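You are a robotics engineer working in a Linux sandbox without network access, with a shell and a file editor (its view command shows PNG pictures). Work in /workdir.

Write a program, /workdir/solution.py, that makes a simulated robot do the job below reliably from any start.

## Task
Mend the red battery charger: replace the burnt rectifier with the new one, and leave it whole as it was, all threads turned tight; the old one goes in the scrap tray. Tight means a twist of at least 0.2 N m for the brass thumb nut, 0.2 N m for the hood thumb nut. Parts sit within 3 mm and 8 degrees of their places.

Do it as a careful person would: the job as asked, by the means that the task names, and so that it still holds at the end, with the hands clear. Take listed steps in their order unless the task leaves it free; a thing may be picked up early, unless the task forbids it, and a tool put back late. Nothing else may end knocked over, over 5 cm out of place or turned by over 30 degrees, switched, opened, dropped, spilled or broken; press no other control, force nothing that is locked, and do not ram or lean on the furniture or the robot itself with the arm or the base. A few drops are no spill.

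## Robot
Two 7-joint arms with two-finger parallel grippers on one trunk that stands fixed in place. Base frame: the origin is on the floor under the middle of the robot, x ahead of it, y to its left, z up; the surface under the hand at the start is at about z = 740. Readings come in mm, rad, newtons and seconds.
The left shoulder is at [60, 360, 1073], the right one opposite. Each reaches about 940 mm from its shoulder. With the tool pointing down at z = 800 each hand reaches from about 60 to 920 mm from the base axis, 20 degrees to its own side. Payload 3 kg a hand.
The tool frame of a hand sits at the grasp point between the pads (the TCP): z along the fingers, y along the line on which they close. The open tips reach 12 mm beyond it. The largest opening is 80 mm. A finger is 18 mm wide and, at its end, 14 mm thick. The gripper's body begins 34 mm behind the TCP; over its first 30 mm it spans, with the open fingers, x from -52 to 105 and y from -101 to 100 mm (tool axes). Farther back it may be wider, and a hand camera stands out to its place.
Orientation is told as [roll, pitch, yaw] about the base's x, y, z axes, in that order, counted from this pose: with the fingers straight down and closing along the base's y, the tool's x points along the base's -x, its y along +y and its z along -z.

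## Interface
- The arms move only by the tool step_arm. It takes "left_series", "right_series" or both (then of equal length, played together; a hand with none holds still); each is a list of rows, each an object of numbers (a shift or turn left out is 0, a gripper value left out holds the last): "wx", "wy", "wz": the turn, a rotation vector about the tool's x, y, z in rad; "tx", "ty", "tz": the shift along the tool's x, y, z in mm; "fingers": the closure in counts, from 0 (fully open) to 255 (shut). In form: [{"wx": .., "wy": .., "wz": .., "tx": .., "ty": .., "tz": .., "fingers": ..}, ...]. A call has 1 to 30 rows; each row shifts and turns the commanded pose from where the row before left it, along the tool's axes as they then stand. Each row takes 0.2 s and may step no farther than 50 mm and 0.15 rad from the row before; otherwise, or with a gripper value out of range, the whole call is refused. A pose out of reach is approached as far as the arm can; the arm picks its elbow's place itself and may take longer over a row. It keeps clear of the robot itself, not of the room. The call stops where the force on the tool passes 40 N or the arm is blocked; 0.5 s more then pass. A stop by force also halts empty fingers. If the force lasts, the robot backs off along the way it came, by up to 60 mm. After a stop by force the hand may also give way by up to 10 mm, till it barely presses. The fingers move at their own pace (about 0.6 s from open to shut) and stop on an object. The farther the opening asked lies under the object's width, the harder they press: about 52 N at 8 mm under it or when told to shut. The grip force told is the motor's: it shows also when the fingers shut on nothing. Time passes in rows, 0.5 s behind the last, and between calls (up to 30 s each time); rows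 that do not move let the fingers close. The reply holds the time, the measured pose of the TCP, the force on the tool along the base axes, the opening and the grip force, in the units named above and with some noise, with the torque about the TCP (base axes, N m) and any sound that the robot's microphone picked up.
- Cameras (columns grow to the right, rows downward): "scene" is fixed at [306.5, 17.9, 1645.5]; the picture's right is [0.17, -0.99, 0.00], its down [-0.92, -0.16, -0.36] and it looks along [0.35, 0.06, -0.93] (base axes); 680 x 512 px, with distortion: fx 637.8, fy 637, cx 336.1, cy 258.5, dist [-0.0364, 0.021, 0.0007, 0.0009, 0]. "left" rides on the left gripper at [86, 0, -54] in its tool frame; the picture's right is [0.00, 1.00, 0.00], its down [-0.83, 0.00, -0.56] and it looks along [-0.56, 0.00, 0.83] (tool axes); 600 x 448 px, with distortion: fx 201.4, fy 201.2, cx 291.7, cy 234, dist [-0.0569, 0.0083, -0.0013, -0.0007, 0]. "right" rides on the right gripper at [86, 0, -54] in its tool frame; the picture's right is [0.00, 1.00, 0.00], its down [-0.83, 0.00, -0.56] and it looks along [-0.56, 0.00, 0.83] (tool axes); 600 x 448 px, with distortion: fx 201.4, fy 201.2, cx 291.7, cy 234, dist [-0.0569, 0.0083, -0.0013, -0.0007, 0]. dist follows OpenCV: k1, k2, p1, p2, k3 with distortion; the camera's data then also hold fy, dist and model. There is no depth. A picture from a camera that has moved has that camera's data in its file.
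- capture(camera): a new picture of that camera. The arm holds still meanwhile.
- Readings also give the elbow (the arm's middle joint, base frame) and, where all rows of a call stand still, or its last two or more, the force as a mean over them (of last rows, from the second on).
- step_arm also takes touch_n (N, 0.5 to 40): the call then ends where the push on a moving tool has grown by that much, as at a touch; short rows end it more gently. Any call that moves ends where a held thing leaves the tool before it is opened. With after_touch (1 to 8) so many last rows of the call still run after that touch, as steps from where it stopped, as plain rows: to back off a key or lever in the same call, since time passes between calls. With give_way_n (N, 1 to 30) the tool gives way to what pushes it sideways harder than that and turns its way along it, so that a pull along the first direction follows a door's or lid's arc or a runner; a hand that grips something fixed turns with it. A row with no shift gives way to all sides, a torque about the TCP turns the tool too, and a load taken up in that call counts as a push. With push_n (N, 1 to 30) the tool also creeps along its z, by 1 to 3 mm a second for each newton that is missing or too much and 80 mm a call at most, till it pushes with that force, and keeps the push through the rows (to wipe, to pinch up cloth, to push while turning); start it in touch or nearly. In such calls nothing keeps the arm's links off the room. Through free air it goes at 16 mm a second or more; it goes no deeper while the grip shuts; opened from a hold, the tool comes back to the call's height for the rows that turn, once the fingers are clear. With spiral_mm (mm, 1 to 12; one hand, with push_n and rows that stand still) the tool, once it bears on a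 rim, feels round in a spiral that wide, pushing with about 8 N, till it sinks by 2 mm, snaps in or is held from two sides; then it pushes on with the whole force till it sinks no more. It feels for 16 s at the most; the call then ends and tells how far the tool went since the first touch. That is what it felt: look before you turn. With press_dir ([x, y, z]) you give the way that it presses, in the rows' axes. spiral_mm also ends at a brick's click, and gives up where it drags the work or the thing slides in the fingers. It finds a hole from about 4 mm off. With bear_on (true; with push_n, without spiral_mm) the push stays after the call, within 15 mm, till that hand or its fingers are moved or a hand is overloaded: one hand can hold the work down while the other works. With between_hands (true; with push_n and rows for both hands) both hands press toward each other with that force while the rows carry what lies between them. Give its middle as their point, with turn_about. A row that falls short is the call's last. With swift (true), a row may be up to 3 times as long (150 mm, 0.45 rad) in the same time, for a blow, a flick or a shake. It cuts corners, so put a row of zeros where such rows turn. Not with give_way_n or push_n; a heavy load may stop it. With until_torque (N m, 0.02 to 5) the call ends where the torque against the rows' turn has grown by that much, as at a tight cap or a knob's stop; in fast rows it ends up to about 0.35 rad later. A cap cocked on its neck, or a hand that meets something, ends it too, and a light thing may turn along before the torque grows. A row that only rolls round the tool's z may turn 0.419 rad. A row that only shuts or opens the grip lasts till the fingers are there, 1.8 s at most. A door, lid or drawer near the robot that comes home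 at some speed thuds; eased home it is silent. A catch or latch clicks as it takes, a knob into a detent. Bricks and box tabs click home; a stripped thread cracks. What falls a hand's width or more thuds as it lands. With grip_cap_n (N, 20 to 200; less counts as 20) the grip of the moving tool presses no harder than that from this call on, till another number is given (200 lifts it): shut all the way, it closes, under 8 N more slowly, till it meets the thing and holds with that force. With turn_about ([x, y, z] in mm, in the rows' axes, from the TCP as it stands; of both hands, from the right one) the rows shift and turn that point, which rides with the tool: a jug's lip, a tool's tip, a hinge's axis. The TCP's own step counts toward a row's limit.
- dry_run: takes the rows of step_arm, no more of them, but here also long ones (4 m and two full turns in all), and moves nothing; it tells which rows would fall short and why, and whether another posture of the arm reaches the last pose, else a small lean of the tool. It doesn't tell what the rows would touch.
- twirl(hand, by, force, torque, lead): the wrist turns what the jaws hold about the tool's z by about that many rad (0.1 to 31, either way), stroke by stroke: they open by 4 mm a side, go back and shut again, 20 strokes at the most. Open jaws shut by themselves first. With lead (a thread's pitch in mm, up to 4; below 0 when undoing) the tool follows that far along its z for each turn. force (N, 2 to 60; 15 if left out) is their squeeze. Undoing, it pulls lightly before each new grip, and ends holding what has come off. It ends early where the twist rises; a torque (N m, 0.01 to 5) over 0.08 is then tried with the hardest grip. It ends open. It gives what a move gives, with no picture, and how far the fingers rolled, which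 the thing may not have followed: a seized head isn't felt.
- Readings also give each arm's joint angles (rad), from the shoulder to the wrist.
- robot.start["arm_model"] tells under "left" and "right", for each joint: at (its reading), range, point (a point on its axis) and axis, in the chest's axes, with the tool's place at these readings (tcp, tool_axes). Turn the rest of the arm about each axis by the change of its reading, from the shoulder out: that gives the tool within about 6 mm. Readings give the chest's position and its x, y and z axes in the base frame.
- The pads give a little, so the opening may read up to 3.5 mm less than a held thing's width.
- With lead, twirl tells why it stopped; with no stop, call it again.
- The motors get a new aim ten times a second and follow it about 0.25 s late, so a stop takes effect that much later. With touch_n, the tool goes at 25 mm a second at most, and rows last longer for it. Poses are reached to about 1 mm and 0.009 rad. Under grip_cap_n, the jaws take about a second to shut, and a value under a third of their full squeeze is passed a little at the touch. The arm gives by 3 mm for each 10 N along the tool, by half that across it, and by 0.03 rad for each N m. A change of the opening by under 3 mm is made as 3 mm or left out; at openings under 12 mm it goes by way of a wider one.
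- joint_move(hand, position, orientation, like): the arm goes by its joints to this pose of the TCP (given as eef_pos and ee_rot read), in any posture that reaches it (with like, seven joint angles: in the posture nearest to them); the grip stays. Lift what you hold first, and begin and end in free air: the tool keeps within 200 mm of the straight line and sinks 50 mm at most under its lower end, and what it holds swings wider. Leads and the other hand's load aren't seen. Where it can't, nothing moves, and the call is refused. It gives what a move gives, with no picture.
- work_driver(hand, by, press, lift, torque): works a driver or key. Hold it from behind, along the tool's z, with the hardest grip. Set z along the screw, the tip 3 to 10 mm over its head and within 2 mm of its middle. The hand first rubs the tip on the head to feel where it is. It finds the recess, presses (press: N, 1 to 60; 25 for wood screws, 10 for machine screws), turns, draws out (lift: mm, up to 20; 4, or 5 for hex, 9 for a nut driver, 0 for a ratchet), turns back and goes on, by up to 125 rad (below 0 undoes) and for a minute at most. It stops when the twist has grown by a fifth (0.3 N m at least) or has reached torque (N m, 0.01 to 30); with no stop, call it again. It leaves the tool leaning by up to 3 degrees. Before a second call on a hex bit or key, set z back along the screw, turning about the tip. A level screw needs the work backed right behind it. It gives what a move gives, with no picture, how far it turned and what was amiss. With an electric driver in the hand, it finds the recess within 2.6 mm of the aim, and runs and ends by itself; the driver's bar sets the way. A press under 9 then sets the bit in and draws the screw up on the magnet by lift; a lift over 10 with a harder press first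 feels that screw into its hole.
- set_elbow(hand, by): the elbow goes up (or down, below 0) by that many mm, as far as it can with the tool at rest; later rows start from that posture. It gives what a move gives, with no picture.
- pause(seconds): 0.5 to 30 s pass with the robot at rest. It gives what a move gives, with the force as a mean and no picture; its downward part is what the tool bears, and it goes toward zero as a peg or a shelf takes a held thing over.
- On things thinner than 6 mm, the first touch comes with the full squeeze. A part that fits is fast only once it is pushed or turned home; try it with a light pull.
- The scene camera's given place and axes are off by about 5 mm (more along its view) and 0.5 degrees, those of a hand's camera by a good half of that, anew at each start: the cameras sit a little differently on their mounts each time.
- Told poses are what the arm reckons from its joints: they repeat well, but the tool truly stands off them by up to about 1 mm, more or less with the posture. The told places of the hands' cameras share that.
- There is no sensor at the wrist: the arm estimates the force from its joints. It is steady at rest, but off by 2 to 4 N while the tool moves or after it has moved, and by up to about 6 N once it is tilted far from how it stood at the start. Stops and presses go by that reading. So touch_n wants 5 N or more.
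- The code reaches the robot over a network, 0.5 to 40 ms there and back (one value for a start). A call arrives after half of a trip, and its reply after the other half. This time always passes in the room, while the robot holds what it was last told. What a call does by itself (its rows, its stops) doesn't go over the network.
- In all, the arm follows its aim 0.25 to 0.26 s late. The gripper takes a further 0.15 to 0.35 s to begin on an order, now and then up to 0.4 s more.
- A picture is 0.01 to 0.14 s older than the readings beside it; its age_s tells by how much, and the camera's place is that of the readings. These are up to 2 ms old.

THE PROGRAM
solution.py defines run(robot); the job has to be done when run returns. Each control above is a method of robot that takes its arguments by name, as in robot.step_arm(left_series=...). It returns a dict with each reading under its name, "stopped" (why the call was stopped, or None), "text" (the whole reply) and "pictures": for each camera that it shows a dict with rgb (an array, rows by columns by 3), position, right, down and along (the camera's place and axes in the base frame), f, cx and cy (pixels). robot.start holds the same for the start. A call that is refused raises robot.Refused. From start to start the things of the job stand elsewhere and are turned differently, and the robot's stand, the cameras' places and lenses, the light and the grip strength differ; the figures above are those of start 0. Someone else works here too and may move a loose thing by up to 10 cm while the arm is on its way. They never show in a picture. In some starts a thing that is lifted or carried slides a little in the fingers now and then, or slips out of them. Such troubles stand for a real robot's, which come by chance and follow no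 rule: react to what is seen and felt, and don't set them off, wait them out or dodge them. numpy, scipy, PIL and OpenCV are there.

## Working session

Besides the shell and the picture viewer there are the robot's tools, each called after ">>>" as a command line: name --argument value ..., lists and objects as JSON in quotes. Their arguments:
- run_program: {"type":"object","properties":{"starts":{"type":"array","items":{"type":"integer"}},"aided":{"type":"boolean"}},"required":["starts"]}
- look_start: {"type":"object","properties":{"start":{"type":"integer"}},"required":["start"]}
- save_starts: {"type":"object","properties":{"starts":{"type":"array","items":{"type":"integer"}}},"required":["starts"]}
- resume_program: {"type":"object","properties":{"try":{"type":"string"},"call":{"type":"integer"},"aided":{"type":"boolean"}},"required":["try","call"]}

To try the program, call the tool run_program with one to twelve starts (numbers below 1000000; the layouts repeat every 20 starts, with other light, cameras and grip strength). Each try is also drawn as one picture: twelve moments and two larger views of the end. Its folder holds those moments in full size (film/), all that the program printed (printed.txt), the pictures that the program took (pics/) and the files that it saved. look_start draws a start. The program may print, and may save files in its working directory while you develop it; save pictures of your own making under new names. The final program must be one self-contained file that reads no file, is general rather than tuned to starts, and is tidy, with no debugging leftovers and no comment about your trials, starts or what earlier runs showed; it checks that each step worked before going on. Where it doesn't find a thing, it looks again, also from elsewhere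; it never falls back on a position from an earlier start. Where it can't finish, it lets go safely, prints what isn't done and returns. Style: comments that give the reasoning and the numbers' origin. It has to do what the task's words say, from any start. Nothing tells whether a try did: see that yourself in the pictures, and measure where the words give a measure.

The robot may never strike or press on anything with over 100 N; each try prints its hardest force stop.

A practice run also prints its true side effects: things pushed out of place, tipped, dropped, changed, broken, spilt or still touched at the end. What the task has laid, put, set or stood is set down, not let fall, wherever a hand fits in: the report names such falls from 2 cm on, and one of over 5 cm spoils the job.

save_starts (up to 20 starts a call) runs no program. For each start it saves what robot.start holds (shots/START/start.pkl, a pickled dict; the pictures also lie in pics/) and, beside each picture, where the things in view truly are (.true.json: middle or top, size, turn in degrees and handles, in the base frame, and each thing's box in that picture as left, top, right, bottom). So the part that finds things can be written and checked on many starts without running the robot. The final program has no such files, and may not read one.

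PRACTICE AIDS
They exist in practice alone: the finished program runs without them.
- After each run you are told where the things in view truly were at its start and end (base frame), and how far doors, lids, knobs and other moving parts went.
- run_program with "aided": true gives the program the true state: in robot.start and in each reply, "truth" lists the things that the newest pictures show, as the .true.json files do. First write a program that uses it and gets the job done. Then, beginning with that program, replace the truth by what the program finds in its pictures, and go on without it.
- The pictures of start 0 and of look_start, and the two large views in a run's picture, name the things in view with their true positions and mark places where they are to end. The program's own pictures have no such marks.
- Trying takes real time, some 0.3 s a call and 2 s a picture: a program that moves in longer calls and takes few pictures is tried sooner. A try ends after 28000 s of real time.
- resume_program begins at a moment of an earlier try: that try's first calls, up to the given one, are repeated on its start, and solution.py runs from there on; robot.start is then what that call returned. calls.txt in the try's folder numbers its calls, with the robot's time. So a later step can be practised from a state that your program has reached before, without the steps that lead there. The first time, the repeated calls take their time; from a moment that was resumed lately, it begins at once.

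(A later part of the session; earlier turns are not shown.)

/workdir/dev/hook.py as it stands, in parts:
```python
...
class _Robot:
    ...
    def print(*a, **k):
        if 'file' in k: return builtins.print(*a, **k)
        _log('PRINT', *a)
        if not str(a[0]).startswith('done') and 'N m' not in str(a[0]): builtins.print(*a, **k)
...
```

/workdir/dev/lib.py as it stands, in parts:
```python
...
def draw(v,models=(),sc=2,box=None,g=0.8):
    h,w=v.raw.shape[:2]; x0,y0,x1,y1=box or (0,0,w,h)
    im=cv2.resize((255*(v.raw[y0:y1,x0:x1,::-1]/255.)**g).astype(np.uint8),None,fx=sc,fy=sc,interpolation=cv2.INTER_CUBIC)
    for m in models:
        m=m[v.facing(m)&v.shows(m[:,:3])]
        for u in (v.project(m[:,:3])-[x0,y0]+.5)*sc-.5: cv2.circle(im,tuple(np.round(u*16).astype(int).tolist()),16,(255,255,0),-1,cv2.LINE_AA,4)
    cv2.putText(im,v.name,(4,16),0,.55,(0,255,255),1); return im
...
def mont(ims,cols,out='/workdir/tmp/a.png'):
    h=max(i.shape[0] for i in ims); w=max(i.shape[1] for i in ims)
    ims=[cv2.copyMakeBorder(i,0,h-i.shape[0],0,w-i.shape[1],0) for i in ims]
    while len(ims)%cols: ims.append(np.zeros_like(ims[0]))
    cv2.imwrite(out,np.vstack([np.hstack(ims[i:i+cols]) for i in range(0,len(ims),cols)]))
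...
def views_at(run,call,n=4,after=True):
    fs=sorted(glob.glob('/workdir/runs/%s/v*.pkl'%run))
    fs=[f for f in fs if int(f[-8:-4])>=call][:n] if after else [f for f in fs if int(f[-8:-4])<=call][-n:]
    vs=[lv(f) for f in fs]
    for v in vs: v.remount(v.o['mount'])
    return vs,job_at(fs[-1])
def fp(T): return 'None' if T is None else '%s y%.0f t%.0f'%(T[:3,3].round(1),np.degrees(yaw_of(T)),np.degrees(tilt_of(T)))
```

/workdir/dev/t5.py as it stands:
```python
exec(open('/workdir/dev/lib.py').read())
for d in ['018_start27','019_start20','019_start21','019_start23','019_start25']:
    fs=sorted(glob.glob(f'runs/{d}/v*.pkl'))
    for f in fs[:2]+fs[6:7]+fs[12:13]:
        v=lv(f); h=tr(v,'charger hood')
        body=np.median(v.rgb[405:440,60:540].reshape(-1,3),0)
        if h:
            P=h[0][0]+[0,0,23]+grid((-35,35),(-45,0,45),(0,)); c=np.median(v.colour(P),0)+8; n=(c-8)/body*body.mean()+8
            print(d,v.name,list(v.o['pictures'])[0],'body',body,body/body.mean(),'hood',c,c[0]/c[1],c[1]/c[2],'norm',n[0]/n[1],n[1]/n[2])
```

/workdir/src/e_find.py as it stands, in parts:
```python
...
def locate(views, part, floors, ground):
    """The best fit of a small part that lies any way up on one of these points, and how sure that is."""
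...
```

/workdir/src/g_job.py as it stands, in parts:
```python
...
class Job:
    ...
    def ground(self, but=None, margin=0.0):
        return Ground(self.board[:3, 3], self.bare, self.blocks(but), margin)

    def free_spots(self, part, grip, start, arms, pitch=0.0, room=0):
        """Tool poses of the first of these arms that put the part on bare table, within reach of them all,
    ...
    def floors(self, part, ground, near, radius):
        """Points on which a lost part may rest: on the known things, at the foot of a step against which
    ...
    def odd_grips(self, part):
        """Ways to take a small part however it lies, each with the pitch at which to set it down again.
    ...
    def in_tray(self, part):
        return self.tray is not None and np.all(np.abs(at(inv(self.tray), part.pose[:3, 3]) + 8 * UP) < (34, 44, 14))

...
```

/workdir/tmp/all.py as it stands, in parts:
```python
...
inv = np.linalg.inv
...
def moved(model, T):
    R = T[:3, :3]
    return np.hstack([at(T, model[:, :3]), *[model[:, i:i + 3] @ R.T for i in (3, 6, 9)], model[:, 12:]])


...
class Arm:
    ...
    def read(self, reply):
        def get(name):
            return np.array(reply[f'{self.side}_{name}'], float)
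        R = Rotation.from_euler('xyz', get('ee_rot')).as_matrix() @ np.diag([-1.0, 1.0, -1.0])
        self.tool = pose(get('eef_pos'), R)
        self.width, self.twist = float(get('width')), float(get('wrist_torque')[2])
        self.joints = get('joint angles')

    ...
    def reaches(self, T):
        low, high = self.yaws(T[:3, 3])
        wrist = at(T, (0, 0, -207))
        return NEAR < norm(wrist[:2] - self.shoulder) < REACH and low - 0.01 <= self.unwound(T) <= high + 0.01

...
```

```bash
cd /workdir && cat src/f_arm.py src/c_view.py; cat dev/lib.py
```

```text
# ---------------------------------------------------------------- an arm

class Dropped(Exception):
    """The held part has left the fingers."""


class Stuck(Exception):
    """The job cannot go on."""


class Blocked(Stuck):
    """The hand has met something where nothing was known to be."""


NEAR, REACH = 270, 795  # mm from shoulder to wrist: the elbow is folded up at 250 and straight at 802
WRIST = (-3.4, 1.85)    # the last joint's range, less 0.25 rad at each end
TOUCH = 6               # N; the force reading of a moving arm is off by up to 4


def slab(xs, ys, z):
    return grid(*[np.linspace(lo, hi, int((hi - lo) / 7) + 2) for lo, hi in (xs, ys)], (z,))


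# The gripper's body, its cable plug, the camera and the wrist, as points in the tool's frame.
BODY = np.vstack([slab((-22, 22), (-101, 101), -34), slab((-33, 33), (-101, 101), -46),
                  slab((-52, -33), (-70, 70), -45), slab((33, 105), (-30, 30), -44)]
                 + [slab((x, x), (-y, y), z) for x, y in ((-52, 70), (-33, 101), (105, 30)) for z in (-60, -75, -90)]
                 + [ring(r, z, n=40)[:, :3] for r, z in ((50, -105), (55, -135), (60, -165), (130, -207))])
FINGER = np.array([(x, y, z) for x in (-9, -4.5, 0, 4.5, 9)
                   for y, z in ((0, 12), (4, 12), (9, 12), (14, 12), (0, 3), (7, 3), (14, 3), (0, -5), (7, -5), (14, -5),
                                (0, -12), (10, -12), (20, -12), (0, -22), (13, -22), (26, -20))])


def hand_points(opening):
    finger = FINGER + Y * opening / 2
    return np.vstack([finger, finger * [1, -1, 1], BODY])


class Arm:
    def __init__(self, robot, side):
        self.robot, self.side = robot, side
        self.sign = 1 if side == 'left' else -1
        self.shoulder = np.array(robot.start['arm_model'][side]['point'][0][:2], float)
        self.mount = np.zeros(6)        # how far the camera sits off its told place
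        self.load = None
        self.empty = 0.0                # the opening to which the fingers go if the load leaves them
        self.yaw = 0.0                  # of the aim, counted on beyond half a turn
        self.read(robot.start)
        self.sync()

    def read(self, reply):
        def get(name):
            return np.array(reply[f'{self.side}_{name}'], float)
        R = Rotation.from_euler('xyz', get('ee_rot')).as_matrix() @ np.diag([-1.0, 1.0, -1.0])
        self.tool = pose(get('eef_pos'), R)
        self.width, self.twist = float(get('width')), float(get('wrist_torque')[2])
        self.joints = get('joint angles')

    def sync(self):
        self.aim = self.tool.copy()
        self.yaw += wrap(yaw_of(self.tool) - self.yaw)

    def heading(self, p):
        return np.arctan2(*(p[:2] - self.shoulder)[::-1])

    def yaws(self, p):
        """The tool's lowest and highest yaw at p; the wrist turns with the arm's heading, and a
        little more as the elbow swings out."""
        return sorted(1.25 * self.heading(p) + self.sign * q for q in WRIST)

    def unwound(self, T):
        middle = np.mean(self.yaws(T[:3, 3]))
        return middle + wrap(yaw_of(T) - middle)

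    def reaches(self, T):
        low, high = self.yaws(T[:3, 3])
        wrist = at(T, (0, 0, -207))
        return NEAR < norm(wrist[:2] - self.shoulder) < REACH and low - 0.01 <= self.unwound(T) <= high + 0.01

    def run(self, rows, **how):
        """Play rows and keep track of the commanded pose. Tells why it stopped, if it did."""
        for i in range(0, len(rows), 30):
            part = rows[i:i + 30]
            reply = self.robot.step_arm(**{f'{self.side}_series': part}, **how)
            self.read(reply)
            before = self.yaw
            for row in part:
                step = np.array([row.get(k, 0.0) for k in ('tx', 'ty', 'tz', 'wx', 'wy', 'wz')])
                self.aim = self.aim @ pose(step[:3], turn(step[3:]))
                self.yaw += wrap(yaw_of(self.aim) - self.yaw)
            short = norm(self.aim[:3, 3] - self.tool[:3, 3]) > 6
            why = reply['stopped'] or ('it fell short' if short and 'push_n' not in how else None)
            if why or 'push_n' in how:
                self.yaw = (self.yaw + before) / 2
                self.sync()
            if self.load and (self.width < self.empty + 2 or 'left the tool' in (why or '')):
                raise Dropped
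            if why:
                return why
        return None

    def path(self, T, step, start=None, swing=0.14):
        """Rows along a straight line to T, with the wrist going the way that its range allows."""
        yaws = np.array([self.yaw if start is None else self.unwound(start), self.unwound(T)])
        start = self.aim if start is None else start
        first, last = (turn(-UP * y) @ P[:3, :3] for y, P in zip(yaws, (start, T)))
        lean = Rotation.from_matrix(first.T @ last).as_rotvec()
        shift = T[:3, 3] - start[:3, 3]
        n = int(max(norm(shift) / step, (abs(yaws[1] - yaws[0]) + norm(lean)) / swing)) + 1
        poses = [pose(start[:3, 3] + s * shift, turn(UP * (yaws @ [1 - s, s])) @ first @ turn(s * lean))
                 for s in np.linspace(0, 1, n + 1)]
        steps = [inv(a) @ b for a, b in zip(poses, poses[1:])]
        return [dict(zip(('tx', 'ty', 'tz', 'wx', 'wy', 'wz'),
                         map(float, (*S[:3, 3], *Rotation.from_matrix(S[:3, :3]).as_rotvec())))) for S in steps]

    def could_visit(self, stops, height):
        """Ask the robot whether the arm can dip down to these poses, one after the other, from that height."""
        poses = [P for T in stops for P in (lifted(T, height), T, lifted(T, height))][:-1]
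        rows = [row for start, T in zip([None] + poses, poses) for row in self.path(T, 300, start, 0.7)]
        return 'fall short' not in self.robot.dry_run(**{f'{self.side}_series': rows[:30]})['text']

    def go(self, T, step=40, **how):
        return self.run(self.path(T, step), **how)

    def shift(self, d, step=40, **how):
        return self.go(pose(d) @ self.aim, step, **how)

    def rise(self, z, step=25):
        if self.aim[2, 3] < z - 0.5:
            self.shift(UP * (z - self.aim[2, 3]), step)

    def twisted(self):
        return abs(self.joints[2]) > 1.3 or abs(self.joints[4]) > 1.3 and self.aim[2, 2] < -0.999

    def untwist(self, height):
        """Passing over the shoulder, or through a stretched wrist, can leave two joints turned against
        each other, and one of them then runs out of range. Take up the plain posture again, high
        enough for the 50 mm by which the tool may sink meanwhile."""
        self.rise(height)
        heading = self.heading(self.aim[:3, 3])
        like = [-self.sign * heading, 0.4, 0, 1.8, 0, 1.0, self.sign * (self.yaw - heading)]
        angles = Rotation.from_matrix(self.aim[:3, :3] @ np.diag([-1.0, 1.0, -1.0])).as_euler('xyz')
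        try:
            self.read(self.robot.joint_move(hand=self.side, position=self.aim[:3, 3].tolist(),
                                            orientation=angles.tolist(), like=[float(q) for q in like]))
        except self.robot.Refused:
            return
        self.sync()

    def travel(self, T, height, opening=None):
        """Up to that height, across, and down at 50 mm/s, at which a stop stays well under 100 N."""
        height = max(height, T[2, 3])
        self.rise(height)
        if self.load is None and self.aim[2, 2] < -0.999 and abs(self.unwound(T) - self.yaw) > 1:
            self.run(rolls(np.clip(self.unwound(T), *self.yaws(self.aim[:3, 3])) - self.yaw))
        if self.twisted():
            self.untwist(height + 90)
        step = 24 if self.load else 45      # what falls out of a fast hand tumbles and rolls far
        rows = self.path(lifted(T, height), step)
        if opening:
            rows[0].update(jaws(opening))
        if self.run(rows) or self.twisted():
            self.untwist(height + 90)
            why = self.go(lifted(T, self.aim[2, 3]), step)
            if why:
                raise Stuck(f'the {self.side} arm was stopped on its way ({why})')
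        if self.aim[2, 3] > T[2, 3] + 0.1 and 'force' in (self.go(T, 10) or ''):
            self.rise(height)
            raise Blocked(f'something is in the way of the {self.side} hand')

    def settle(self, T):
        """Trim the aim till the tool stands at T; joint friction alone leaves up to 1 mm."""
        self.go(T, 8)
        for _ in range(4):
            miss = np.r_[T[:3, 3] - self.tool[:3, 3],
                         Rotation.from_matrix(T[:3, :3] @ self.tool[:3, :3].T).as_rotvec()]
            if norm(miss[:2]) < 0.35 and abs(miss[2]) < 0.7 and norm(miss[3:]) < 0.007:
                break
            self.go(nudged(self.aim, 0.7 * miss))

    def lower(self, z, beyond=0.0):
        """Sink to height z, or so far beyond it, till something is touched. Tells how far above z
        the tool stayed. An early stop is tried again a little harder, as it may be a false one."""
        for force in (TOUCH, TOUCH + 3):
            self.shift(UP * (z - beyond - self.tool[2, 3]), 3, touch_n=force)
            if self.tool[2, 3] < z + 1.5:
                break
        return self.tool[2, 3] - z

    def grip(self, least, force):
        """Shut on something at least that wide. The fingers are told to stop 10 mm under that, which
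        gives the full force, yet keeps them off the stud if the part should leave them."""
        self.empty = max(least - 10, 0)
        self.run([jaws(self.empty), {}], grip_cap_n=force)

    def look(self):
        picture = self.robot.capture(camera=self.side)['pictures'][self.side]
        return View(picture, self.tool, self.width, self.mount)


def lifted(T, z):
    return pose((*T[:2, 3], z), T[:3, :3])


def jaws(opening):
    return {'fingers': int(round(255 * (1 - min(opening, 80) / 80)))}


def rolls(angle, step=0.41):
    """Rows that change a downward tool's yaw by this angle."""
    n = int(abs(angle) / step) + 1
    return [{'wz': float(-angle / n)}] * n


# ---------------------------------------------------------------- seeing

class View:
    """One picture with its camera; for a hand's camera also the tool's pose and opening."""

    def __init__(self, pic, tool=None, opening=80.0, mount=np.zeros(6)):
        self.rgb = cv2.GaussianBlur(pic['rgb'].astype(np.float32), (0, 0), 0.6)
        # The root lifts the dark parts, so that black on grey counts like grey on white.
        tone = np.sqrt(self.rgb + 4) * 16
        gx, gy = (cv2.Scharr(tone, cv2.CV_32F, *k, scale=1 / 32) for k in ((1, 0), (0, 1)))
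        self.slopes = np.dstack([(gx * gx).sum(2), (gx * gy).sum(2), (gy * gy).sum(2)])
        self.focal = np.array([pic['f'], pic.get('fy', pic['f'])])
        self.centre = np.array([pic['cx'], pic['cy']])
        self.dist = np.array(pic.get('dist', np.zeros(5)), float)
        u, _, v = np.linalg.svd(np.array([pic['right'], pic['down'], pic['along']], float).T)
        self.told = pose(pic['position'], u @ v)
        self.tool, self.opening = tool, opening
        self.remount(mount)

    def remount(self, mount):
        """Correct the told camera pose by the mount's error, given in the tool's axes."""
        self.pose = self.told
        if self.tool is not None:
            self.pose = self.tool @ nudged(inv(self.tool) @ self.told, mount)
        self.eye = self.pose[:3, 3]

    def from_tool(self):
        """The same view with the tool's frame as the world, for a thing in the hand."""
        view = copy.copy(self)
        view.pose, view.tool = inv(self.tool) @ self.pose, np.eye(4)
        view.eye = view.pose[:3, 3]
        return view

    def project(self, P):
        q = (P - self.eye) @ self.pose[:3, :3]
        x, y = (np.clip(q[..., i] / np.maximum(q[..., 2], 1), -3, 3) for i in (0, 1))
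        k1, k2, p1, p2, k3 = self.dist
        r = x * x + y * y
        s = 1 + np.minimum(r, 4) * (k1 + np.minimum(r, 4) * (k2 + np.minimum(r, 4) * k3))
        uv = [x * s + 2 * p1 * x * y + p2 * (r + 2 * x * x), y * s + 2 * p2 * x * y + p1 * (r + 2 * y * y)]
        return np.stack(uv, -1) * self.focal + self.centre

    def shows(self, P):
        """Which points lie in the picture and not behind the gripper."""
        uv = self.project(P)
        ok = np.all((uv > 3) & (uv < np.array(self.rgb.shape[1::-1]) - 4), -1)
        if self.tool is not None:
            eye, q = at(inv(self.tool), self.eye), at(inv(self.tool), P)
            ray = q - eye
            ok &= -ray[..., 0] < 3.2 * ray[..., 2]          # the body fills the picture's foot
            for x in (10, 0, -10):                           # across the fingers' 18 mm
                s = (x - eye[0]) / np.minimum(ray[..., 0], -1e-6)
                y = np.abs(eye[1] + s * ray[..., 1]) - self.opening / 2
                back = 13 - (eye[2] + s * ray[..., 2])
                ok &= ~((s < 1) & (back > 0) & (y > -1.5) & (y < 16 + back))
        return ok

    def pick(self, image, uv):
        xy = np.asarray(uv, np.float32).reshape(-1, 2)
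        padded = np.resize(xy, (-(-len(xy) // 512), 512, 2))
        out = cv2.remap(image, padded, None, cv2.INTER_LINEAR, borderMode=cv2.BORDER_REPLICATE)
        return out.reshape(-1, 3)[:len(xy)].reshape(*np.shape(uv)[:-1], 3)

    def colour(self, P):
        return self.pick(self.rgb, self.project(P))

    def facing(self, model):
        sight = self.eye - model[:, :3]
        sight /= norm(sight)[:, None]
        up, a, b = ((model[:, i:i + 3] * sight).sum(1) for i in (3, 6, 9))
        return np.where(model[:, 12] > 0, a * b < 0, np.maximum(a, b) > 0.08) & ((model[:, 12] < 2) | (up < 0.4))

    def across(self, P, along):
        """Where edge points show, and the unit normals of the edge in the picture."""
        uv = self.project(P)
        t = self.project(P + 0.2 * along) - uv
        return uv, t[..., ::-1] * [1, -1] / (norm(t)[..., None] + 1e-9)

    def sharpness(self, uv, n):
        """How much more the picture changes across the edge than along it, from 0 to 1."""
        xx, xy, yy = np.moveaxis(self.pick(self.slopes, uv), -1, 0)
        cross = np.maximum(xx * n[..., 0] ** 2 + 2 * xy * n[..., 0] * n[..., 1] + yy * n[..., 1] ** 2, 0)
        gain = np.maximum(np.sqrt(cross) - np.sqrt(np.maximum(xx + yy - cross, 0)), 0)
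        return gain ** 2 / (gain ** 2 + 6.0 ** 2)            # grain gives slopes of 1 to 3

    def match(self, model, reach):
        """For the visible points of a placed model, the likeliest edge within reach (px)."""
        index = np.flatnonzero(self.facing(model) & self.shows(model[:, :3]))
        uv, n = self.across(model[index, :3], model[index, 3:6])
        steps = np.arange(-reach - 1, reach + 1.01, 0.5)
        if not len(index):
            return index, uv, n, np.zeros(0)
        cut = self.pick(self.rgb, uv[:, None] + steps[:, None] * n[:, None])
        slope, steps = norm(cut[:, 2:] - cut[:, :-2]), steps[1:-1]
        left, mid, right = slope[:, :-2], slope[:, 1:-1], slope[:, 2:]
        merit = np.where((mid >= left) & (mid >= right), np.sqrt(mid), 0) * np.exp(-(steps[1:-1] / reach) ** 2)
        rows, k = np.arange(len(index)), merit.argmax(1)
        left, mid, right = left[rows, k], mid[rows, k], right[rows, k]
        shift = steps[1:-1][k] + np.clip(0.25 * (right - left) / (2 * mid - left - right + 1e-6), -0.5, 0.5)
        found = uv + shift[:, None] * n
        return index, found, n, self.sharpness(found, n) * (merit[rows, k] > 0)


def solve(views, place, x, leeway, reaches=(4, 3, 2, 2, 1.5, 1.5)):
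    """Adjust the numbers x, each loosely held within its leeway, till the model place(x)
    lies on the pictures' edges. Gives x and the share of the visible model that does."""
    x, leeway = np.array(x, float), np.array(leeway, float)
    start, free = x.copy(), np.flatnonzero(leeway)
    for reach in reaches:
        model = place(x)
        matches = [v.match(model, reach) for v in views]

        def misses(x):
            P = place(x)[:, :3]
            return np.concatenate([((v.project(P[i]) - uv) * n).sum(1) for v, (i, uv, n, _) in zip(views, matches)])

        sure = np.concatenate([m[3] for m in matches])
        if len(sure) < 8:
            return x, 0.0
        r = misses(x)
        J = np.stack([(misses(x + 1e-3 * leeway * (np.arange(len(x)) == k)) - r) * 1e3 for k in free], 1)
        off, step = ((x - start)[free] / leeway[free]), np.zeros(len(free))
        for _ in range(3):
            w = sure / (1 + ((r + J @ step) / (0.3 * reach)) ** 2) ** 2 / 0.5 ** 2
            step = -np.linalg.solve(J.T * w @ J + np.eye(len(free)), J.T * w @ r + off)
        x[free] += step * leeway[free]
    return x, float(np.mean(sure * np.exp(-(misses(x) / 0.8) ** 2)))


def surest(fits):
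    """The best of these pairs of a pose and a score."""
    return max(fits, key=lambda f: f[1], default=(None, 0.0))


def fit(views, model, T, leeway, **how):
    """Refine a thing's pose; leeway is for its shift and its turn along the base's axes."""
    d, score = solve(views, lambda d: moved(model, nudged(T, d)), np.zeros(6), leeway, **how)
    return nudged(T, d), score


def sweep(views, model, T, shifts):
    """How well the model at T, moved by each of the shifts, lies on the pictures' edges."""
    total, count = np.zeros(len(shifts)), np.zeros(len(shifts))
    placed = moved(model, T)
    for v in views:
        seen = placed[v.facing(placed)]
        P = seen[:, :3] + shifts[:, None]
        ok = v.shows(P)
        total += (v.sharpness(*v.across(P, seen[:, 3:6])) * ok).sum(1)
        count += np.maximum(ok.sum(1), 0.6 * len(seen))
    return total / np.maximum(count, 1)
import sys,pickle,glob,os
_src=''.join(open(f).read() for f in sorted(glob.glob('/workdir/src/[a-y]_*.py')))
exec(compile(_src,'/workdir/tmp/all.py','exec'))
open('/workdir/tmp/all.py','w').write(_src)
np.set_printoptions(precision=2,suppress=True,linewidth=170)
def lv(f,mount=np.zeros(6)):
    o=pickle.load(open(f,'rb')); k,p=list(o['pictures'].items())[0]
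    v=View(p,None if k=='scene' else pose(o['p'],o['R']),o.get('w',80),mount); v.o=o; v.raw=p['rgb']; v.name=os.path.basename(f)[:-4]; return v
def tr(v,name): return [(np.array(t['centre']),t['yaw'],t['tilt']) for t in v.o.get('truth') or [] if name in t['name'] and 'centre' in t]
def draw(v,models=(),sc=2,box=None,g=0.8):
    h,w=v.raw.shape[:2]; x0,y0,x1,y1=box or (0,0,w,h)
    im=cv2.resize((255*(v.raw[y0:y1,x0:x1,::-1]/255.)**g).astype(np.uint8),None,fx=sc,fy=sc,interpolation=cv2.INTER_CUBIC)
    for m in models:
        m=m[v.facing(m)&v.shows(m[:,:3])]
        for u in (v.project(m[:,:3])-[x0,y0]+.5)*sc-.5: cv2.circle(im,tuple(np.round(u*16).astype(int).tolist()),16,(255,255,0),-1,cv2.LINE_AA,4)
    cv2.putText(im,v.name,(4,16),0,.55,(0,255,255),1); return im
def around(v,p,r=60):
    u=v.project(np.array(p,float)).astype(int); h,w=v.raw.shape[:2]; x=int(np.clip(u[0]-r,0,w-2*r)); y=int(np.clip(u[1]-r,0,h-2*r)); return (x,y,x+2*r,y+2*r)
def mont(ims,cols,out='/workdir/tmp/a.png'):
    h=max(i.shape[0] for i in ims); w=max(i.shape[1] for i in ims)
    ims=[cv2.copyMakeBorder(i,0,h-i.shape[0],0,w-i.shape[1],0) for i in ims]
    while len(ims)%cols: ims.append(np.zeros_like(ims[0]))
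    cv2.imwrite(out,np.vstack([np.hstack(ims[i:i+cols]) for i in range(0,len(ims),cols)]))
class _FakeRobot:
    Refused=KeyError
    start={'arm_model': {s: {'point': [[60, y, 0]]} for s, y in (('left', 360), ('right', -360))}}
    for s in ('left','right'): start.update({s+'_ee_rot':[0,0,0],s+'_eef_pos':[0,0,0],s+'_width':80,s+'_wrist_torque':[0,0,0],s+'_joint angles':[0]*7})
def job_at(f):
    st=pickle.load(open(f,'rb')); st=st.get('state',st); job=Job(_FakeRobot())
    for k,v in st.items():
        if k[0]!='_': setattr(job,k,v)
    for a,d,l in zip(job.arms,st['_arms'],st['_loads']): vars(a).update(d); a.load=None if l is None else job.parts[l]
    for p,d in zip(job.parts,st['_parts']): vars(p).update(d)
    job.arm,job.worker=[None if i is None else job.arms[i] for i in st['_arm']]
    return job
def views_at(run,call,n=4,after=True):
    fs=sorted(glob.glob('/workdir/runs/%s/v*.pkl'%run))
    fs=[f for f in fs if int(f[-8:-4])>=call][:n] if after else [f for f in fs if int(f[-8:-4])<=call][-n:]
    vs=[lv(f) for f in fs]
    for v in vs: v.remount(v.o['mount'])
    return vs,job_at(fs[-1])
def fp(T): return 'None' if T is None else '%s y%.0f t%.0f'%(T[:3,3].round(1),np.degrees(yaw_of(T)),np.degrees(tilt_of(T)))
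```

```bash
cd /workdir && cat dev/rg.sh && bash dev/rg.sh 026_start66 355 400 200 | tail -50; cat tmp/t5.py
```

```text
#!/bin/bash
# log lines between two call numbers, shortened
awk -v a=$2 -v b=$3 '{n=substr($0,2,4)+0; if(n>=a && n<=b) print}' runs/$1/log.txt | grep -v "LOOK\|every row is in" | sed -E 's/^\[ *([0-9]+) +[0-9.]+\]/\1/; s/ q [-0-9. ]+//; s/stopped in row ([0-9]+) \([a-z]+ hand\):/r\1/; s/; the commanded.*[a-z] (\[|$)/ \1/; s/ \[-?[0-9.]+, -?[0-9.]+, (-?[0-9.]+)\] F/ y\1 F/; s/ Tz [-0-9.]+//; s/  +/ /g' | cut -c1-${4:-150}
355 . l 1 [622.4, 35.1, 889.9] y-1.576 F [0.6, -0.3, 0.1] w 53.2
356 . l 5 [621.8, 33.9, 889.7] y0.145 F [0.5, -1.4, 0.6] w 53.2
357 . l 5 [473.7, -79.3, 889.6] y0.136 F [0.3, 0.4, 0.9] w 38.2
358 . l 10 [474.2, -79.6, 799.2] y0.136 F [0.4, 0.0, 1.3] w 38.2
359 < recognise brass nut = ([474.3 -78.7 747.5] y7.7 t0.0, 0.85) 
360 . l 4 [474.5, -78.6, 769.6] y0.136 F [0.7, -0.2, 1.4] w 38.2
361 . l 1 [474.4, -78.5, 769.6] y0.136 F [0.7, -0.3, 1.4] w 38.2
362 . l 1 [473.4, -78.9, 770.8] y0.136 F [0.6, -0.2, 0.4] w 38.2
363 . l 1 [474.8, -79.6, 770.7] y0.136 F [-0.7, -0.5, 1.4] w 38.2
364 . l 1 [474.2, -78.6, 770.8] y0.127 F [-0.8, -0.9, 1.3] w 38.2
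365 . l 6 {'touch_n': 6} [474.4, -78.7, 754.5] y0.131 F [0.0, -0.7, 2.1] w 38.2
366 . l 2 {'grip_cap_n': 25} [474.5, -78.7, 754.5] y0.131 F [0.0, -0.9, 2.1] w 23.7
366 < close_on brass nut = True 
366 < take brass nut = True 
366 > mount brass nut
367 . l 4 {'grip_cap_n': 25} [474.0, -78.3, 775.8] y0.131 F [0.7, -0.7, -2.3] w 23.7
368 . l 5 [473.5, -78.7, 889.5] y0.131 F [0.5, -0.9, -0.2] w 23.7
369 . l 5 [566.3, -8.7, 889.5] y0.134 F [-1.0, -1.2, 0.9] w 28.6['heard: thud']
369 INJECT brass nut at [566.3 -8.7 889.5] rel [-55.9 -78.7 149. ]
369 PRINT the brass nut slipped out of the fingers
370 . l 1 [565.8, -8.3, 890.0] y0.136 F [0.4, -0.5, 0.1] w 36.8
370 > search brass nut [566.1 -8.7 882.5]
371 . l 5 [543.7, -29.7, 889.8] y0.766 F [0.4, 0.8, 0.0] w 80.0
373 . l 4 [543.5, -30.5, 889.9] y-0.794 F [0.6, -0.8, 1.2] w 80.0
374 . l 1 [543.7, 11.8, 889.8] y-0.786 F [0.0, -2.3, 1.9] w 80.0
376 . l 4 [543.7, 11.7, 889.5] y-2.344 F [-0.7, -1.1, 1.2] w 80.0
377 . l 1 [586.3, 13.0, 889.9] y-2.335 F [-1.0, -0.4, 1.2] w 80.0
379 . l 4 [585.6, 12.9, 890.0] y2.396 F [0.0, 0.1, 1.8] w 80.0
380 . l 1 [587.1, -29.4, 890.2] y2.401 F [-0.5, 0.8, 1.7] w 80.0
381 < find_charger = True [622.8 69.8 740.5] y-0.5 t0.0
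381 < locate (None, 0.00) views 4 0 s
381 < locate ([499.9 4.6 747.5] y-179.7 t180.0, 0.58) views 4 1 s
382 . l 2 [518.8, -17.7, 889.8] y2.335 F [1.6, -0.8, 1.6] w 80.0
384 . l 4 [519.8, -17.3, 889.7] y-2.391 F [0.0, 0.3, 1.0] w 80.0
385 . l 1 [521.0, 25.2, 889.7] y-2.394 F [0.8, -1.1, 0.5] w 80.0
387 . l 4 [521.1, 25.0, 890.1] y-0.836 F [-0.1, -0.6, 1.1] w 80.0
388 . l 1 [479.5, 26.9, 890.2] y-0.845 F [0.6, -0.2, 1.3] w 80.0
390 . l 4 [479.0, 26.5, 890.4] y0.709 F [-0.3, 0.1, 0.6] w 80.0
391 . l 1 [476.0, -15.2, 889.2] y0.704 F [-0.2, 0.8, 1.8] w 80.0
392 < locate ([499.4 4.7 747.6] y-178.0 t180.0, 0.63) views 4 1 s
392 > rescue brass nut 0
392 PRINT stopped: the brass nut lies where the fingers cannot get at it
392 PRINT not done: screw the brass nut tight; put back the hood; screw a hood nut tight; screw a hood nut tight; see that the burnt rectifier is still in the tray
393 . l 1 [476.0, -15.2, 889.1] y0.702 F [-0.4, 0.6, 1.3] w 80.0
394 . l 5 [475.1, -15.6, 999.7] y0.702 F [0.9, -1.5, 0.0] w 80.0
395 . l 12 [417.3, 509.2, 1081.4] y-0.002 F [0.0, -2.3, 1.4] w 80.0
395 PRINT steps done 13 real 789 s
exec(open('dev/lib.py').read())
vs,job=views_at('025_start62',999,after=False)
nut=job.nuts[0]; g=job.ground(nut)
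nut.pose,s=locate(vs,nut,job.floors(nut,g,np.array([597,187,756.]),10),g)
import time; t0=time.time(); o=job.odd_grips(nut); print(len(o),time.time()-t0); [print(round(c,1),fp(t),op,np.degrees(e),[a.reaches(t) for a in job.arms]) for c,t,op,e in sorted(o,key=lambda o:o[0])[:6]]; sys.exit()
for pitch in (46,52):
  for x,z in product((-3,-6),(9,11)):
    t=down(at(nut.pose,UP*2.5),PI,np.radians(pitch))@pose((-x,0,-z)); P=at(t,hand_points(33)); d=P[:,2]-g.height(P); k=d.argmin(); print(pitch,x,z,d[k].round(1),hand_points(33)[k].round(),at(inv(job.charger),P[k]).round())
```

```bash
cd /workdir && cat dev/hook.py; cat dev/x3.py; cat dev/ed.py; ls runs
```

```text
# ================= development hook
import pickle, base64, time, traceback
np.set_printoptions(precision=1, suppress=True, linewidth=200)
_S = dict(n=0, pic=0, t=0.0, last=None)
_LOG = open('log.txt', 'w')
def _log(*a):
    print('[%4d %6.1f]' % (_S['n'], _S['t']), *a, file=_LOG); _LOG.flush()
def _f(v):
    if isinstance(v, np.ndarray) and v.shape == (4, 4):
        return '%s y%.1f t%.1f' % (v[:3, 3], np.degrees(yaw_of(v)), np.degrees(tilt_of(v)))
    if isinstance(v, Part): return v.name
    if isinstance(v, Arm): return v.side
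    if isinstance(v, View): return 'view'
    if isinstance(v, (tuple, list)): return '(' + ', '.join(_f(x) for x in v) + ')'
    if isinstance(v, (float, np.floating)): return '%.2f' % v
    if callable(v): return getattr(v, '__name__', '?')
    return str(v)
_NAMES = ('nut', 'hood', 'chassis', 'board', 'rect', 'sink', 'tray')
def _truth(o):
    return ' | '.join('%s %s y%d t%d' % (x['name'].replace('thumb ', '').replace('charger ', '').replace(' rectifier', ''), '%d,%d,%d' % tuple(x['centre']), x['yaw'] + 90, x['tilt'])
                      for x in o.get('truth') or [] if any(k in x['name'] for k in _NAMES) and 'centre' in x)
class _Robot:
    def __init__(s, r): s.r = r; s.start = r.start; s.Refused = r.Refused
    def __getattr__(s, k):
        def call(**kw):
            o = getattr(s.r, k)(**kw); _S['n'] += 1; _S['t'] = o.get('t', _S['t']); _S['last'] = o
            ex = [l for l in o['text'].split('\n') if not l.startswith(('left_', 'right_', 'chest', 't:', 'stopped', 'stops so', 'truth')) and 'joints allow' not in l and l.strip()]
            if k == 'step_arm':
                h = 'left' if 'left_series' in kw else 'right'; rows = kw[h + '_series']
                how = {a: b for a, b in kw.items() if 'series' not in a}
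                _log('   .', h[0], len(rows), how or '', o[h + '_eef_pos'], o[h + '_ee_rot'], 'F', o[h + '_ft_force'], 'Tz', o[h + '_wrist_torque'][2], 'w', o[h + '_width'], 'q', ' '.join('%.2f' % q for q in o[h + '_joint angles']), 'STOP ' + o['stopped'][:110] if o['stopped'] else '', ex or '')
            elif k != 'capture':
                _log('   ,', k, {a: b for a, b in kw.items() if 'series' not in a}, o.get('stopped'), ex, ' '.join('%.2f' % q for q in o.get(kw.get('hand', 'left') + '_joint angles', [])))
            return o
        return call
_look = Arm.look
def _look2(self):
    v = _look(self); o = _S['last']; _S['pic'] += 1
    name = 'v%04d' % _S['n']
    pickle.dump(dict(pictures=o['pictures'], truth=o.get('truth'), p=self.tool[:3, 3], R=self.tool[:3, :3], w=self.width, mount=self.mount.copy(), state=_state(_S['job'])), open(name + '.pkl', 'wb'))
    _log('LOOK', name, _truth(o))
    return v
Arm.look = _look2
def _wrap(cls, name):
    fn = getattr(cls, name)
    def g(self, *a, **k):
        if name in _ENTER: _log('>', name, *[_f(x) for x in a])
        r = fn(self, *a, **k)
        extra = ''
        if name == 'find_charger': extra = _f(self.charger)
        if name == 'find_tray': extra = _f(self.tray)
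        if name == 'check_grip': extra = _f(a[0].grip) + ' world ' + _f(self.arm.tool @ a[0].grip)
        if name in ('feel_table', 'calibrate'): extra = 'table %.1f mount %s' % (self.table, self.arm.mount * [1, 1, 1, 1e3, 1e3, 1e3])
        if name not in _ENTER or r is not None: _log('<', name, *[_f(x) for x in a if isinstance(x, Part)], '=', _f(r), extra)
        return r
    g.__name__ = name
    setattr(cls, name, g)
_ENTER = ('bring', 'rescue', 'refind_charger', 'take', 'search', 'undo', 'tighten', 'mount', 'park', 'scrap', 'set_down')
for _n in _ENTER + ('find_charger', 'find_tray', 'check_grip', 'feel_table', 'calibrate', 'recognise', 'free_spot', 'snug', 'comes_along', 'measure', 'centre_on', 'confirm', 'close_on'):
    if hasattr(Job, _n): _wrap(Job, _n)
def _wrapf(name):
    fn = globals()[name]
    def g(*a):
        t0 = time.time(); r = fn(*a); _log('<', name, _f(r), 'views', len(a[0]), '%.0f s' % (time.time() - t0))
        for x in (_S['last'].get('truth') or []):
            if a[1].name.split()[0] in x['name'] and a[1].name.split()[-1] in x['name'] and 'centre' in x and (x['tilt'] or 'hood' not in x['name'] or r[0] is None or norm(r[0][:2, 3] - x['centre'][:2]) < 30): _log('    truth', x['name'], x['centre'], x['yaw'] + 90, x['tilt'])
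        return r
    globals()[name] = g
_wrapf('locate'); _wrapf('locate_hood')
def _state(job):
    st = {k: v for k, v in vars(job).items() if isinstance(v, (np.ndarray, float, int, bool, np.floating, type(None)))}
    st['_arms'] = [{k: v for k, v in vars(a).items() if k not in ('robot', 'load')} for a in job.arms]
    st['_loads'] = [job.parts.index(a.load) if a.load else None for a in job.arms]
    st['_parts'] = [{k: v for k, v in vars(p).items() if k in ('pose', 'grip', 'seated', 'seat', 'strokes')} for p in job.parts]
    st['_arm'] = [job.arms.index(a) if a else None for a in (job.arm, job.worker)]
    st['_strokes'] = {job.parts.index(p): n for p, n in getattr(job, 'strokes', {}).items()}
    st['_n'] = _S['n']
    return st
def _restore(job, st):
    for k, v in st.items():
        if k[0] != '_': setattr(job, k, v)
    for a, d, l in zip(job.arms, st['_arms'], st['_loads']): vars(a).update(d); a.load = None if l is None else job.parts[l]
    for p, d in zip(job.parts, st['_parts']): vars(p).update(d)
    job.arm, job.worker = [None if i is None else job.arms[i] for i in st['_arm']]
_steps = Job.steps
def _steps2(self):
    def w(action):
        def g(*a):
            pickle.dump(_state(self), open('ck%02d.pkl' % self.done, 'wb')); _log('=== STEP', self.done)
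            if self.done == STOP_AT: raise Stuck('dev stop')
            return action(*a)
        return g
    return [(n, w(a), *t) for n, a, *t in _steps(self)]
Job.steps = _steps2
_init = Job.__init__
def _init2(self, robot):
    if RESUME:
        st = pickle.loads(base64.b64decode(RESUME)); _S['n'] = st['_n']
        fake = {'arm_model': {s: {'point': [[60, y, 0]]} for s, y in (('left', 360), ('right', -360))}}
        for s in ('left', 'right'): fake.update({s + '_ee_rot': [0, 0, 0], s + '_eef_pos': [0, 0, 0], s + '_width': 80, s + '_wrist_torque': [0, 0, 0], s + '_ft_force': [0, 0, 0], s + '_joint angles': [0] * 7})
        robot.start = fake
    _init(self, robot); _S['job'] = self
    if RESUME:
        _restore(self, st)
        if self.bare is not None and self.bare.dtype != np.uint8: self.bare = (self.bare > 0).astype(np.uint8)
        for p in self.parts: p.seat = np.array(p.seat, float)
    if EXTRA: EXTRA(self)
Job.__init__ = _init2
_run = run
def run(robot):
    t0 = time.time()
    import builtins
    global print
    def print(*a, **k):
        if 'file' in k: return builtins.print(*a, **k)
        _log('PRINT', *a)
        if not str(a[0]).startswith('done') and 'N m' not in str(a[0]): builtins.print(*a, **k)
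    try: _run(_Robot(robot))
    except Exception: _log(traceback.format_exc()); builtins.print(traceback.format_exc()[-900:])
    print('steps done', _S['job'].done, 'real %.0f s' % (time.time() - t0))
# injected drops (practice only)
def EXTRA(job):
    rng=np.random.default_rng(int(abs(job.arms[0].tool[0,3]*1000+job.arms[1].tool[1,3]*10+time.time()*1000))%2**31)
    st=dict(due=None,n=0,seen=set())
    hold=Job.hold
    def hold2(self,part):
        hold(self,part); st['due']=None
        key=(self.done,)
        if key in st['seen']: return
        st['seen'].add(key)
        if rng.random()<CHANCE(self,part): st['due']=min(0.3+rng.exponential(2.7),9)
    Job.hold=hold2
    run0=Arm.run
    def run2(self,rows,**how):
        if self.load is None or st['due'] is None or not any(abs(r.get(k,0))>.01 for r in rows for k in ('tx','ty','tz')): return run0(self,rows,**how)
        k=int(max(st['due'],0)/0.2)
        if k>=len(rows):
            st['due']-=0.2*len(rows)+0.5
            return run0(self,rows,**how)
        st['due']=None
        rows=[dict(r) for r in rows[:k+3]]; rows[k].update(jaws(self.width+5))
        part=self.load; self.load=None
        try: run0(self,rows,**how)
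        finally: self.load=part
        _log('INJECT',part.name,'at',self.tool[:3,3],'rel',at(inv(job.charger),self.tool[:3,3]))
        raise Dropped
    Arm.run=run2
def CHANCE(job,part): return 0.4
def edit(f,*pairs):
    f='/workdir/'+f; s=open(f).read()
    for a,b in pairs:
        assert s.count(a)==1,(f,a,s.count(a)); s=s.replace(a,b)
    open(f,'w').write(s)
def cut(f,a,b,new):
    f='/workdir/'+f; s=open(f).read(); assert s.count(a)==1,(f,a,s.count(a)); i=s.index(a); j=s.index(b,i) if b else len(s)
    open(f,'w').write(s[:i]+new+s[j:])
002_start0
003_start0
004_start0
005_start0
006_start0
007_start0
008_start0
009_start0
010_start0
011_start9
012_start9
013_start9
014_start9
015_start9
016_start9
017_start27
018_start27
019_start20
019_start21
019_start23
019_start25
020_start22
020_start24
020_start26
020_start30
020_start31
020_start32
020_start33
020_start34
020_start35
020_start36
020_start45
020_start48
021_start22
022_start32
023_start32
024_start40
024_start41
024_start42
024_start43
024_start44
024_start46
024_start47
024_start49
024_start50
024_start51
024_start52
024_start53
025_start44
025_start46
025_start54
025_start55
025_start56
025_start57
025_start58
025_start59
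025_start60
025_start61
025_start62
025_start65
026_start63
026_start64
026_start66
026_start67
026_start68
026_start69
026_start70
026_start71
026_start72
026_start73
026_start74
026_start85
```

```bash
cd /workdir && cat > tmp/t7.py <<'E'
exec(open('dev/lib.py').read())
vs,job=views_at('026_start66',999,after=False)
nut=job.brass; g=job.ground(nut)
nut.pose,s=locate(vs,nut,job.floors(nut,g,np.array([499,4,747.]),10),g)
print(fp(nut.pose),s,fp(job.board),fp(job.charger))
o=job.odd_grips(nut); print(len(o))
for c,t,op,e in sorted(o,key=lambda o:o[0])[:12]:
    grip=inv(t)@nut.pose
    print(round(c,1),fp(t),op,np.degrees(e),[a.reaches(t) for a in job.arms],[len(list(islice(job.free_spots(nut,grip,t,[a],e,room=100),3))) for a in job.arms])
mont([draw(v,[moved(nut.model,nut.pose)],1) for v in vs],2)
E
python tmp/t7.py
```

```text
[499.4   4.7 747.6] y-178 t180 0.6240373026582844 [623.1  69.4 740.5] y0 t0 [622.8  69.8 740.5] y-0 t0
0
```

View /workdir/tmp/a.png

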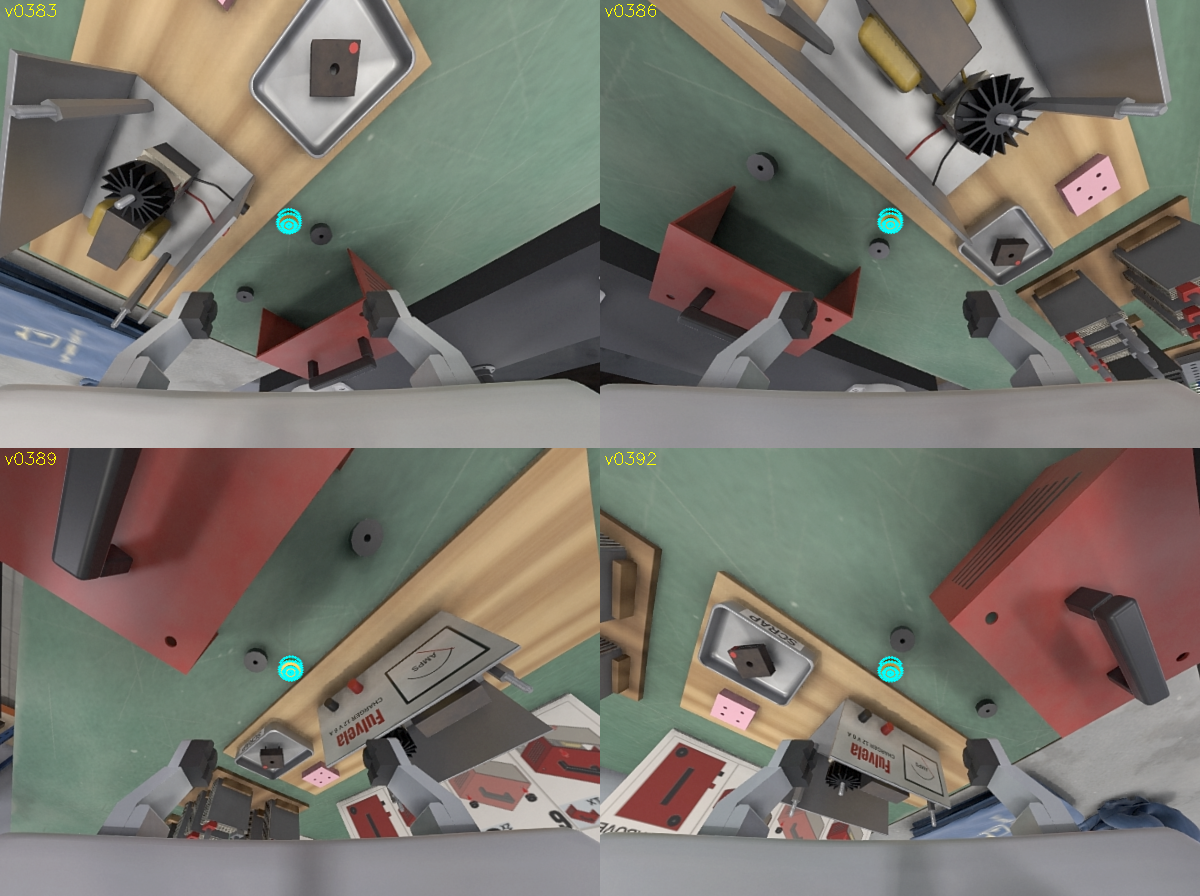

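```bash
cd /workdir && cat > tmp/t7.py <<'E'
exec(open('dev/lib.py').read())
vs,job=views_at('026_start66',999,after=False)
nut=job.brass; g=job.ground(nut)
nut.pose,s=locate(vs,nut,job.floors(nut,g,np.array([499,4,747.]),10),g)
for p in job.parts: print(p.name,fp(p.pose))
def show():
    o=job.odd_grips(nut); print(len(o))
    for c,t,op,e in sorted(o,key=lambda o:o[0])[:5]:
        grip=inv(t)@nut.pose
        print('  ',round(c,1),fp(t),op,np.degrees(e),[a.reaches(t) for a in job.arms],[len(list(islice(job.free_spots(nut,grip,t,[a],e,room=100),3))) for a in job.arms])
for away in ([job.nuts[0]],[job.nuts[1]],[job.hood],job.nuts+[job.hood]):
    keep=[p.pose for p in away]
    for p in away: p.pose=None
    print([p.name for p in away]); show()
    for p,k in zip(away,keep): p.pose=k
E
python tmp/t7.py
cat > tmp/t8.py <<'E'
exec(open('dev/lib.py').read())
for run,call in (('026_start71',314),('026_start73',303)):
    vs,job=views_at(run,call)
    old=job.old; g=job.ground(old)
    old.pose,s=locate(vs,old,job.floors(old,g,job.tray[:3,3],50),g)
    print(run,fp(old.pose),s,fp(job.tray),job.in_tray(old))
    o=job.odd_grips(old); print(len(o))
    for c,t,op,e in sorted(o,key=lambda o:o[0])[:5]:
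        grip=inv(t)@old.pose
        print('  ',round(c,1),fp(t),op,np.degrees(e),[a.reaches(t) for a in job.arms],[len(list(islice(job.free_spots(old,grip,t,[a],e,room=100),3))) for a in job.arms])
E
python tmp/t8.py
```

```text
hood nut [462.  140.5 747.5] y-35 t0
hood nut [462.7 -10.2 747.5] y-126 t0
hood [353.8  70.8 820.5] y-0 t0
brass nut [499.4   4.7 747.6] y-178 t180
heat sink [622.5  34.1 811. ] y-0 t0
burnt rectifier [ 571.  -117.   768.4] y45 t0
new rectifier [622.5  34.1 795.5] y-0 t0
['hood nut']
0
['hood nut']
0
['hood']
21
   6.4 [496.3   4.8 755.8] y180 t128 37.477342208706645 -28.0 [np.True_, np.True_] [3, 3]
   6.4 [496.5   5.6 755.8] y165 t128 37.477342208706645 -28.0 [np.True_, np.True_] [3, 3]
   6.4 [496.4   4.  755.8] y-165 t128 37.477342208706645 -28.0 [np.True_, np.True_] [3, 3]
   6.7 [497.5   5.2 756.1] y165 t134 37.477342208706645 -28.0 [np.True_, np.True_] [3, 3]
   6.7 [497.5   4.7 756.1] y180 t134 37.477342208706645 -28.0 [np.True_, np.True_] [3, 3]
['hood nut', 'hood nut', 'hood']
21
   6.4 [496.3   4.8 755.8] y180 t128 37.477342208706645 -28.0 [np.True_, np.True_] [3, 3]
   6.4 [496.5   5.6 755.8] y165 t128 37.477342208706645 -28.0 [np.True_, np.True_] [3, 3]
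   6.4 [496.4   4.  755.8] y-165 t128 37.477342208706645 -28.0 [np.True_, np.True_] [3, 3]
   6.7 [497.5   5.2 756.1] y165 t134 37.477342208706645 -28.0 [np.True_, np.True_] [3, 3]
   6.7 [497.5   4.7 756.1] y180 t134 37.477342208706645 -28.0 [np.True_, np.True_] [3, 3]
026_start71 [ 579.7 -164.1  758.7] y-99 t180 0.4867526610410257 [ 570.3 -164.5  769.1] y-0 t0 True
34
   6.5 [ 578.1 -163.8  768.9] y171 t160 43.80000000000004 52.0 [np.True_, np.True_] [3, 3]
   9.4 [ 584.6 -164.8  767.7] y-9 t180 43.80000000000004 0.0 [np.True_, np.True_] [3, 3]
   9.4 [ 584.6 -164.8  767.7] y171 t180 43.80000000000004 0.0 [np.True_, np.True_] [3, 3]
   9.5 [ 576.3 -163.6  768.5] y171 t170 43.80000000000004 -10.0 [np.True_, np.True_] [3, 3]
   9.5 [ 577.2 -163.7  768.7] y-9 t165 43.80000000000004 14.999999999999998 [np.True_, np.True_] [3, 3]
026_start73 [ 574.9 -100.9  767.7] y46 t0 0.7652341477768153 [ 570.4 -115.4  769.1] y-0 t0 True
19
   0.9 [ 571.4 -104.5  773.7] y46 t180 43.800000000000075 0.0 [np.True_, np.True_] [3, 3]
   1.0 [ 573.1 -102.8  775.1] y-134 t160 43.80000000000007 -20.0 [np.True_, np.True_] [3, 3]
   1.0 [ 571.4 -104.5  773.7] y-134 t180 43.80000000000007 0.0 [np.True_, np.True_] [3, 3]
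   1.0 [ 572.2 -103.7  774.5] y-134 t170 43.80000000000007 -10.0 [np.True_, np.True_] [3, 3]
   1.1 [ 572.1 -103.8  773.1] y46 t170 38.800000000000075 -10.0 [np.True_, np.True_] [3, 3]
```

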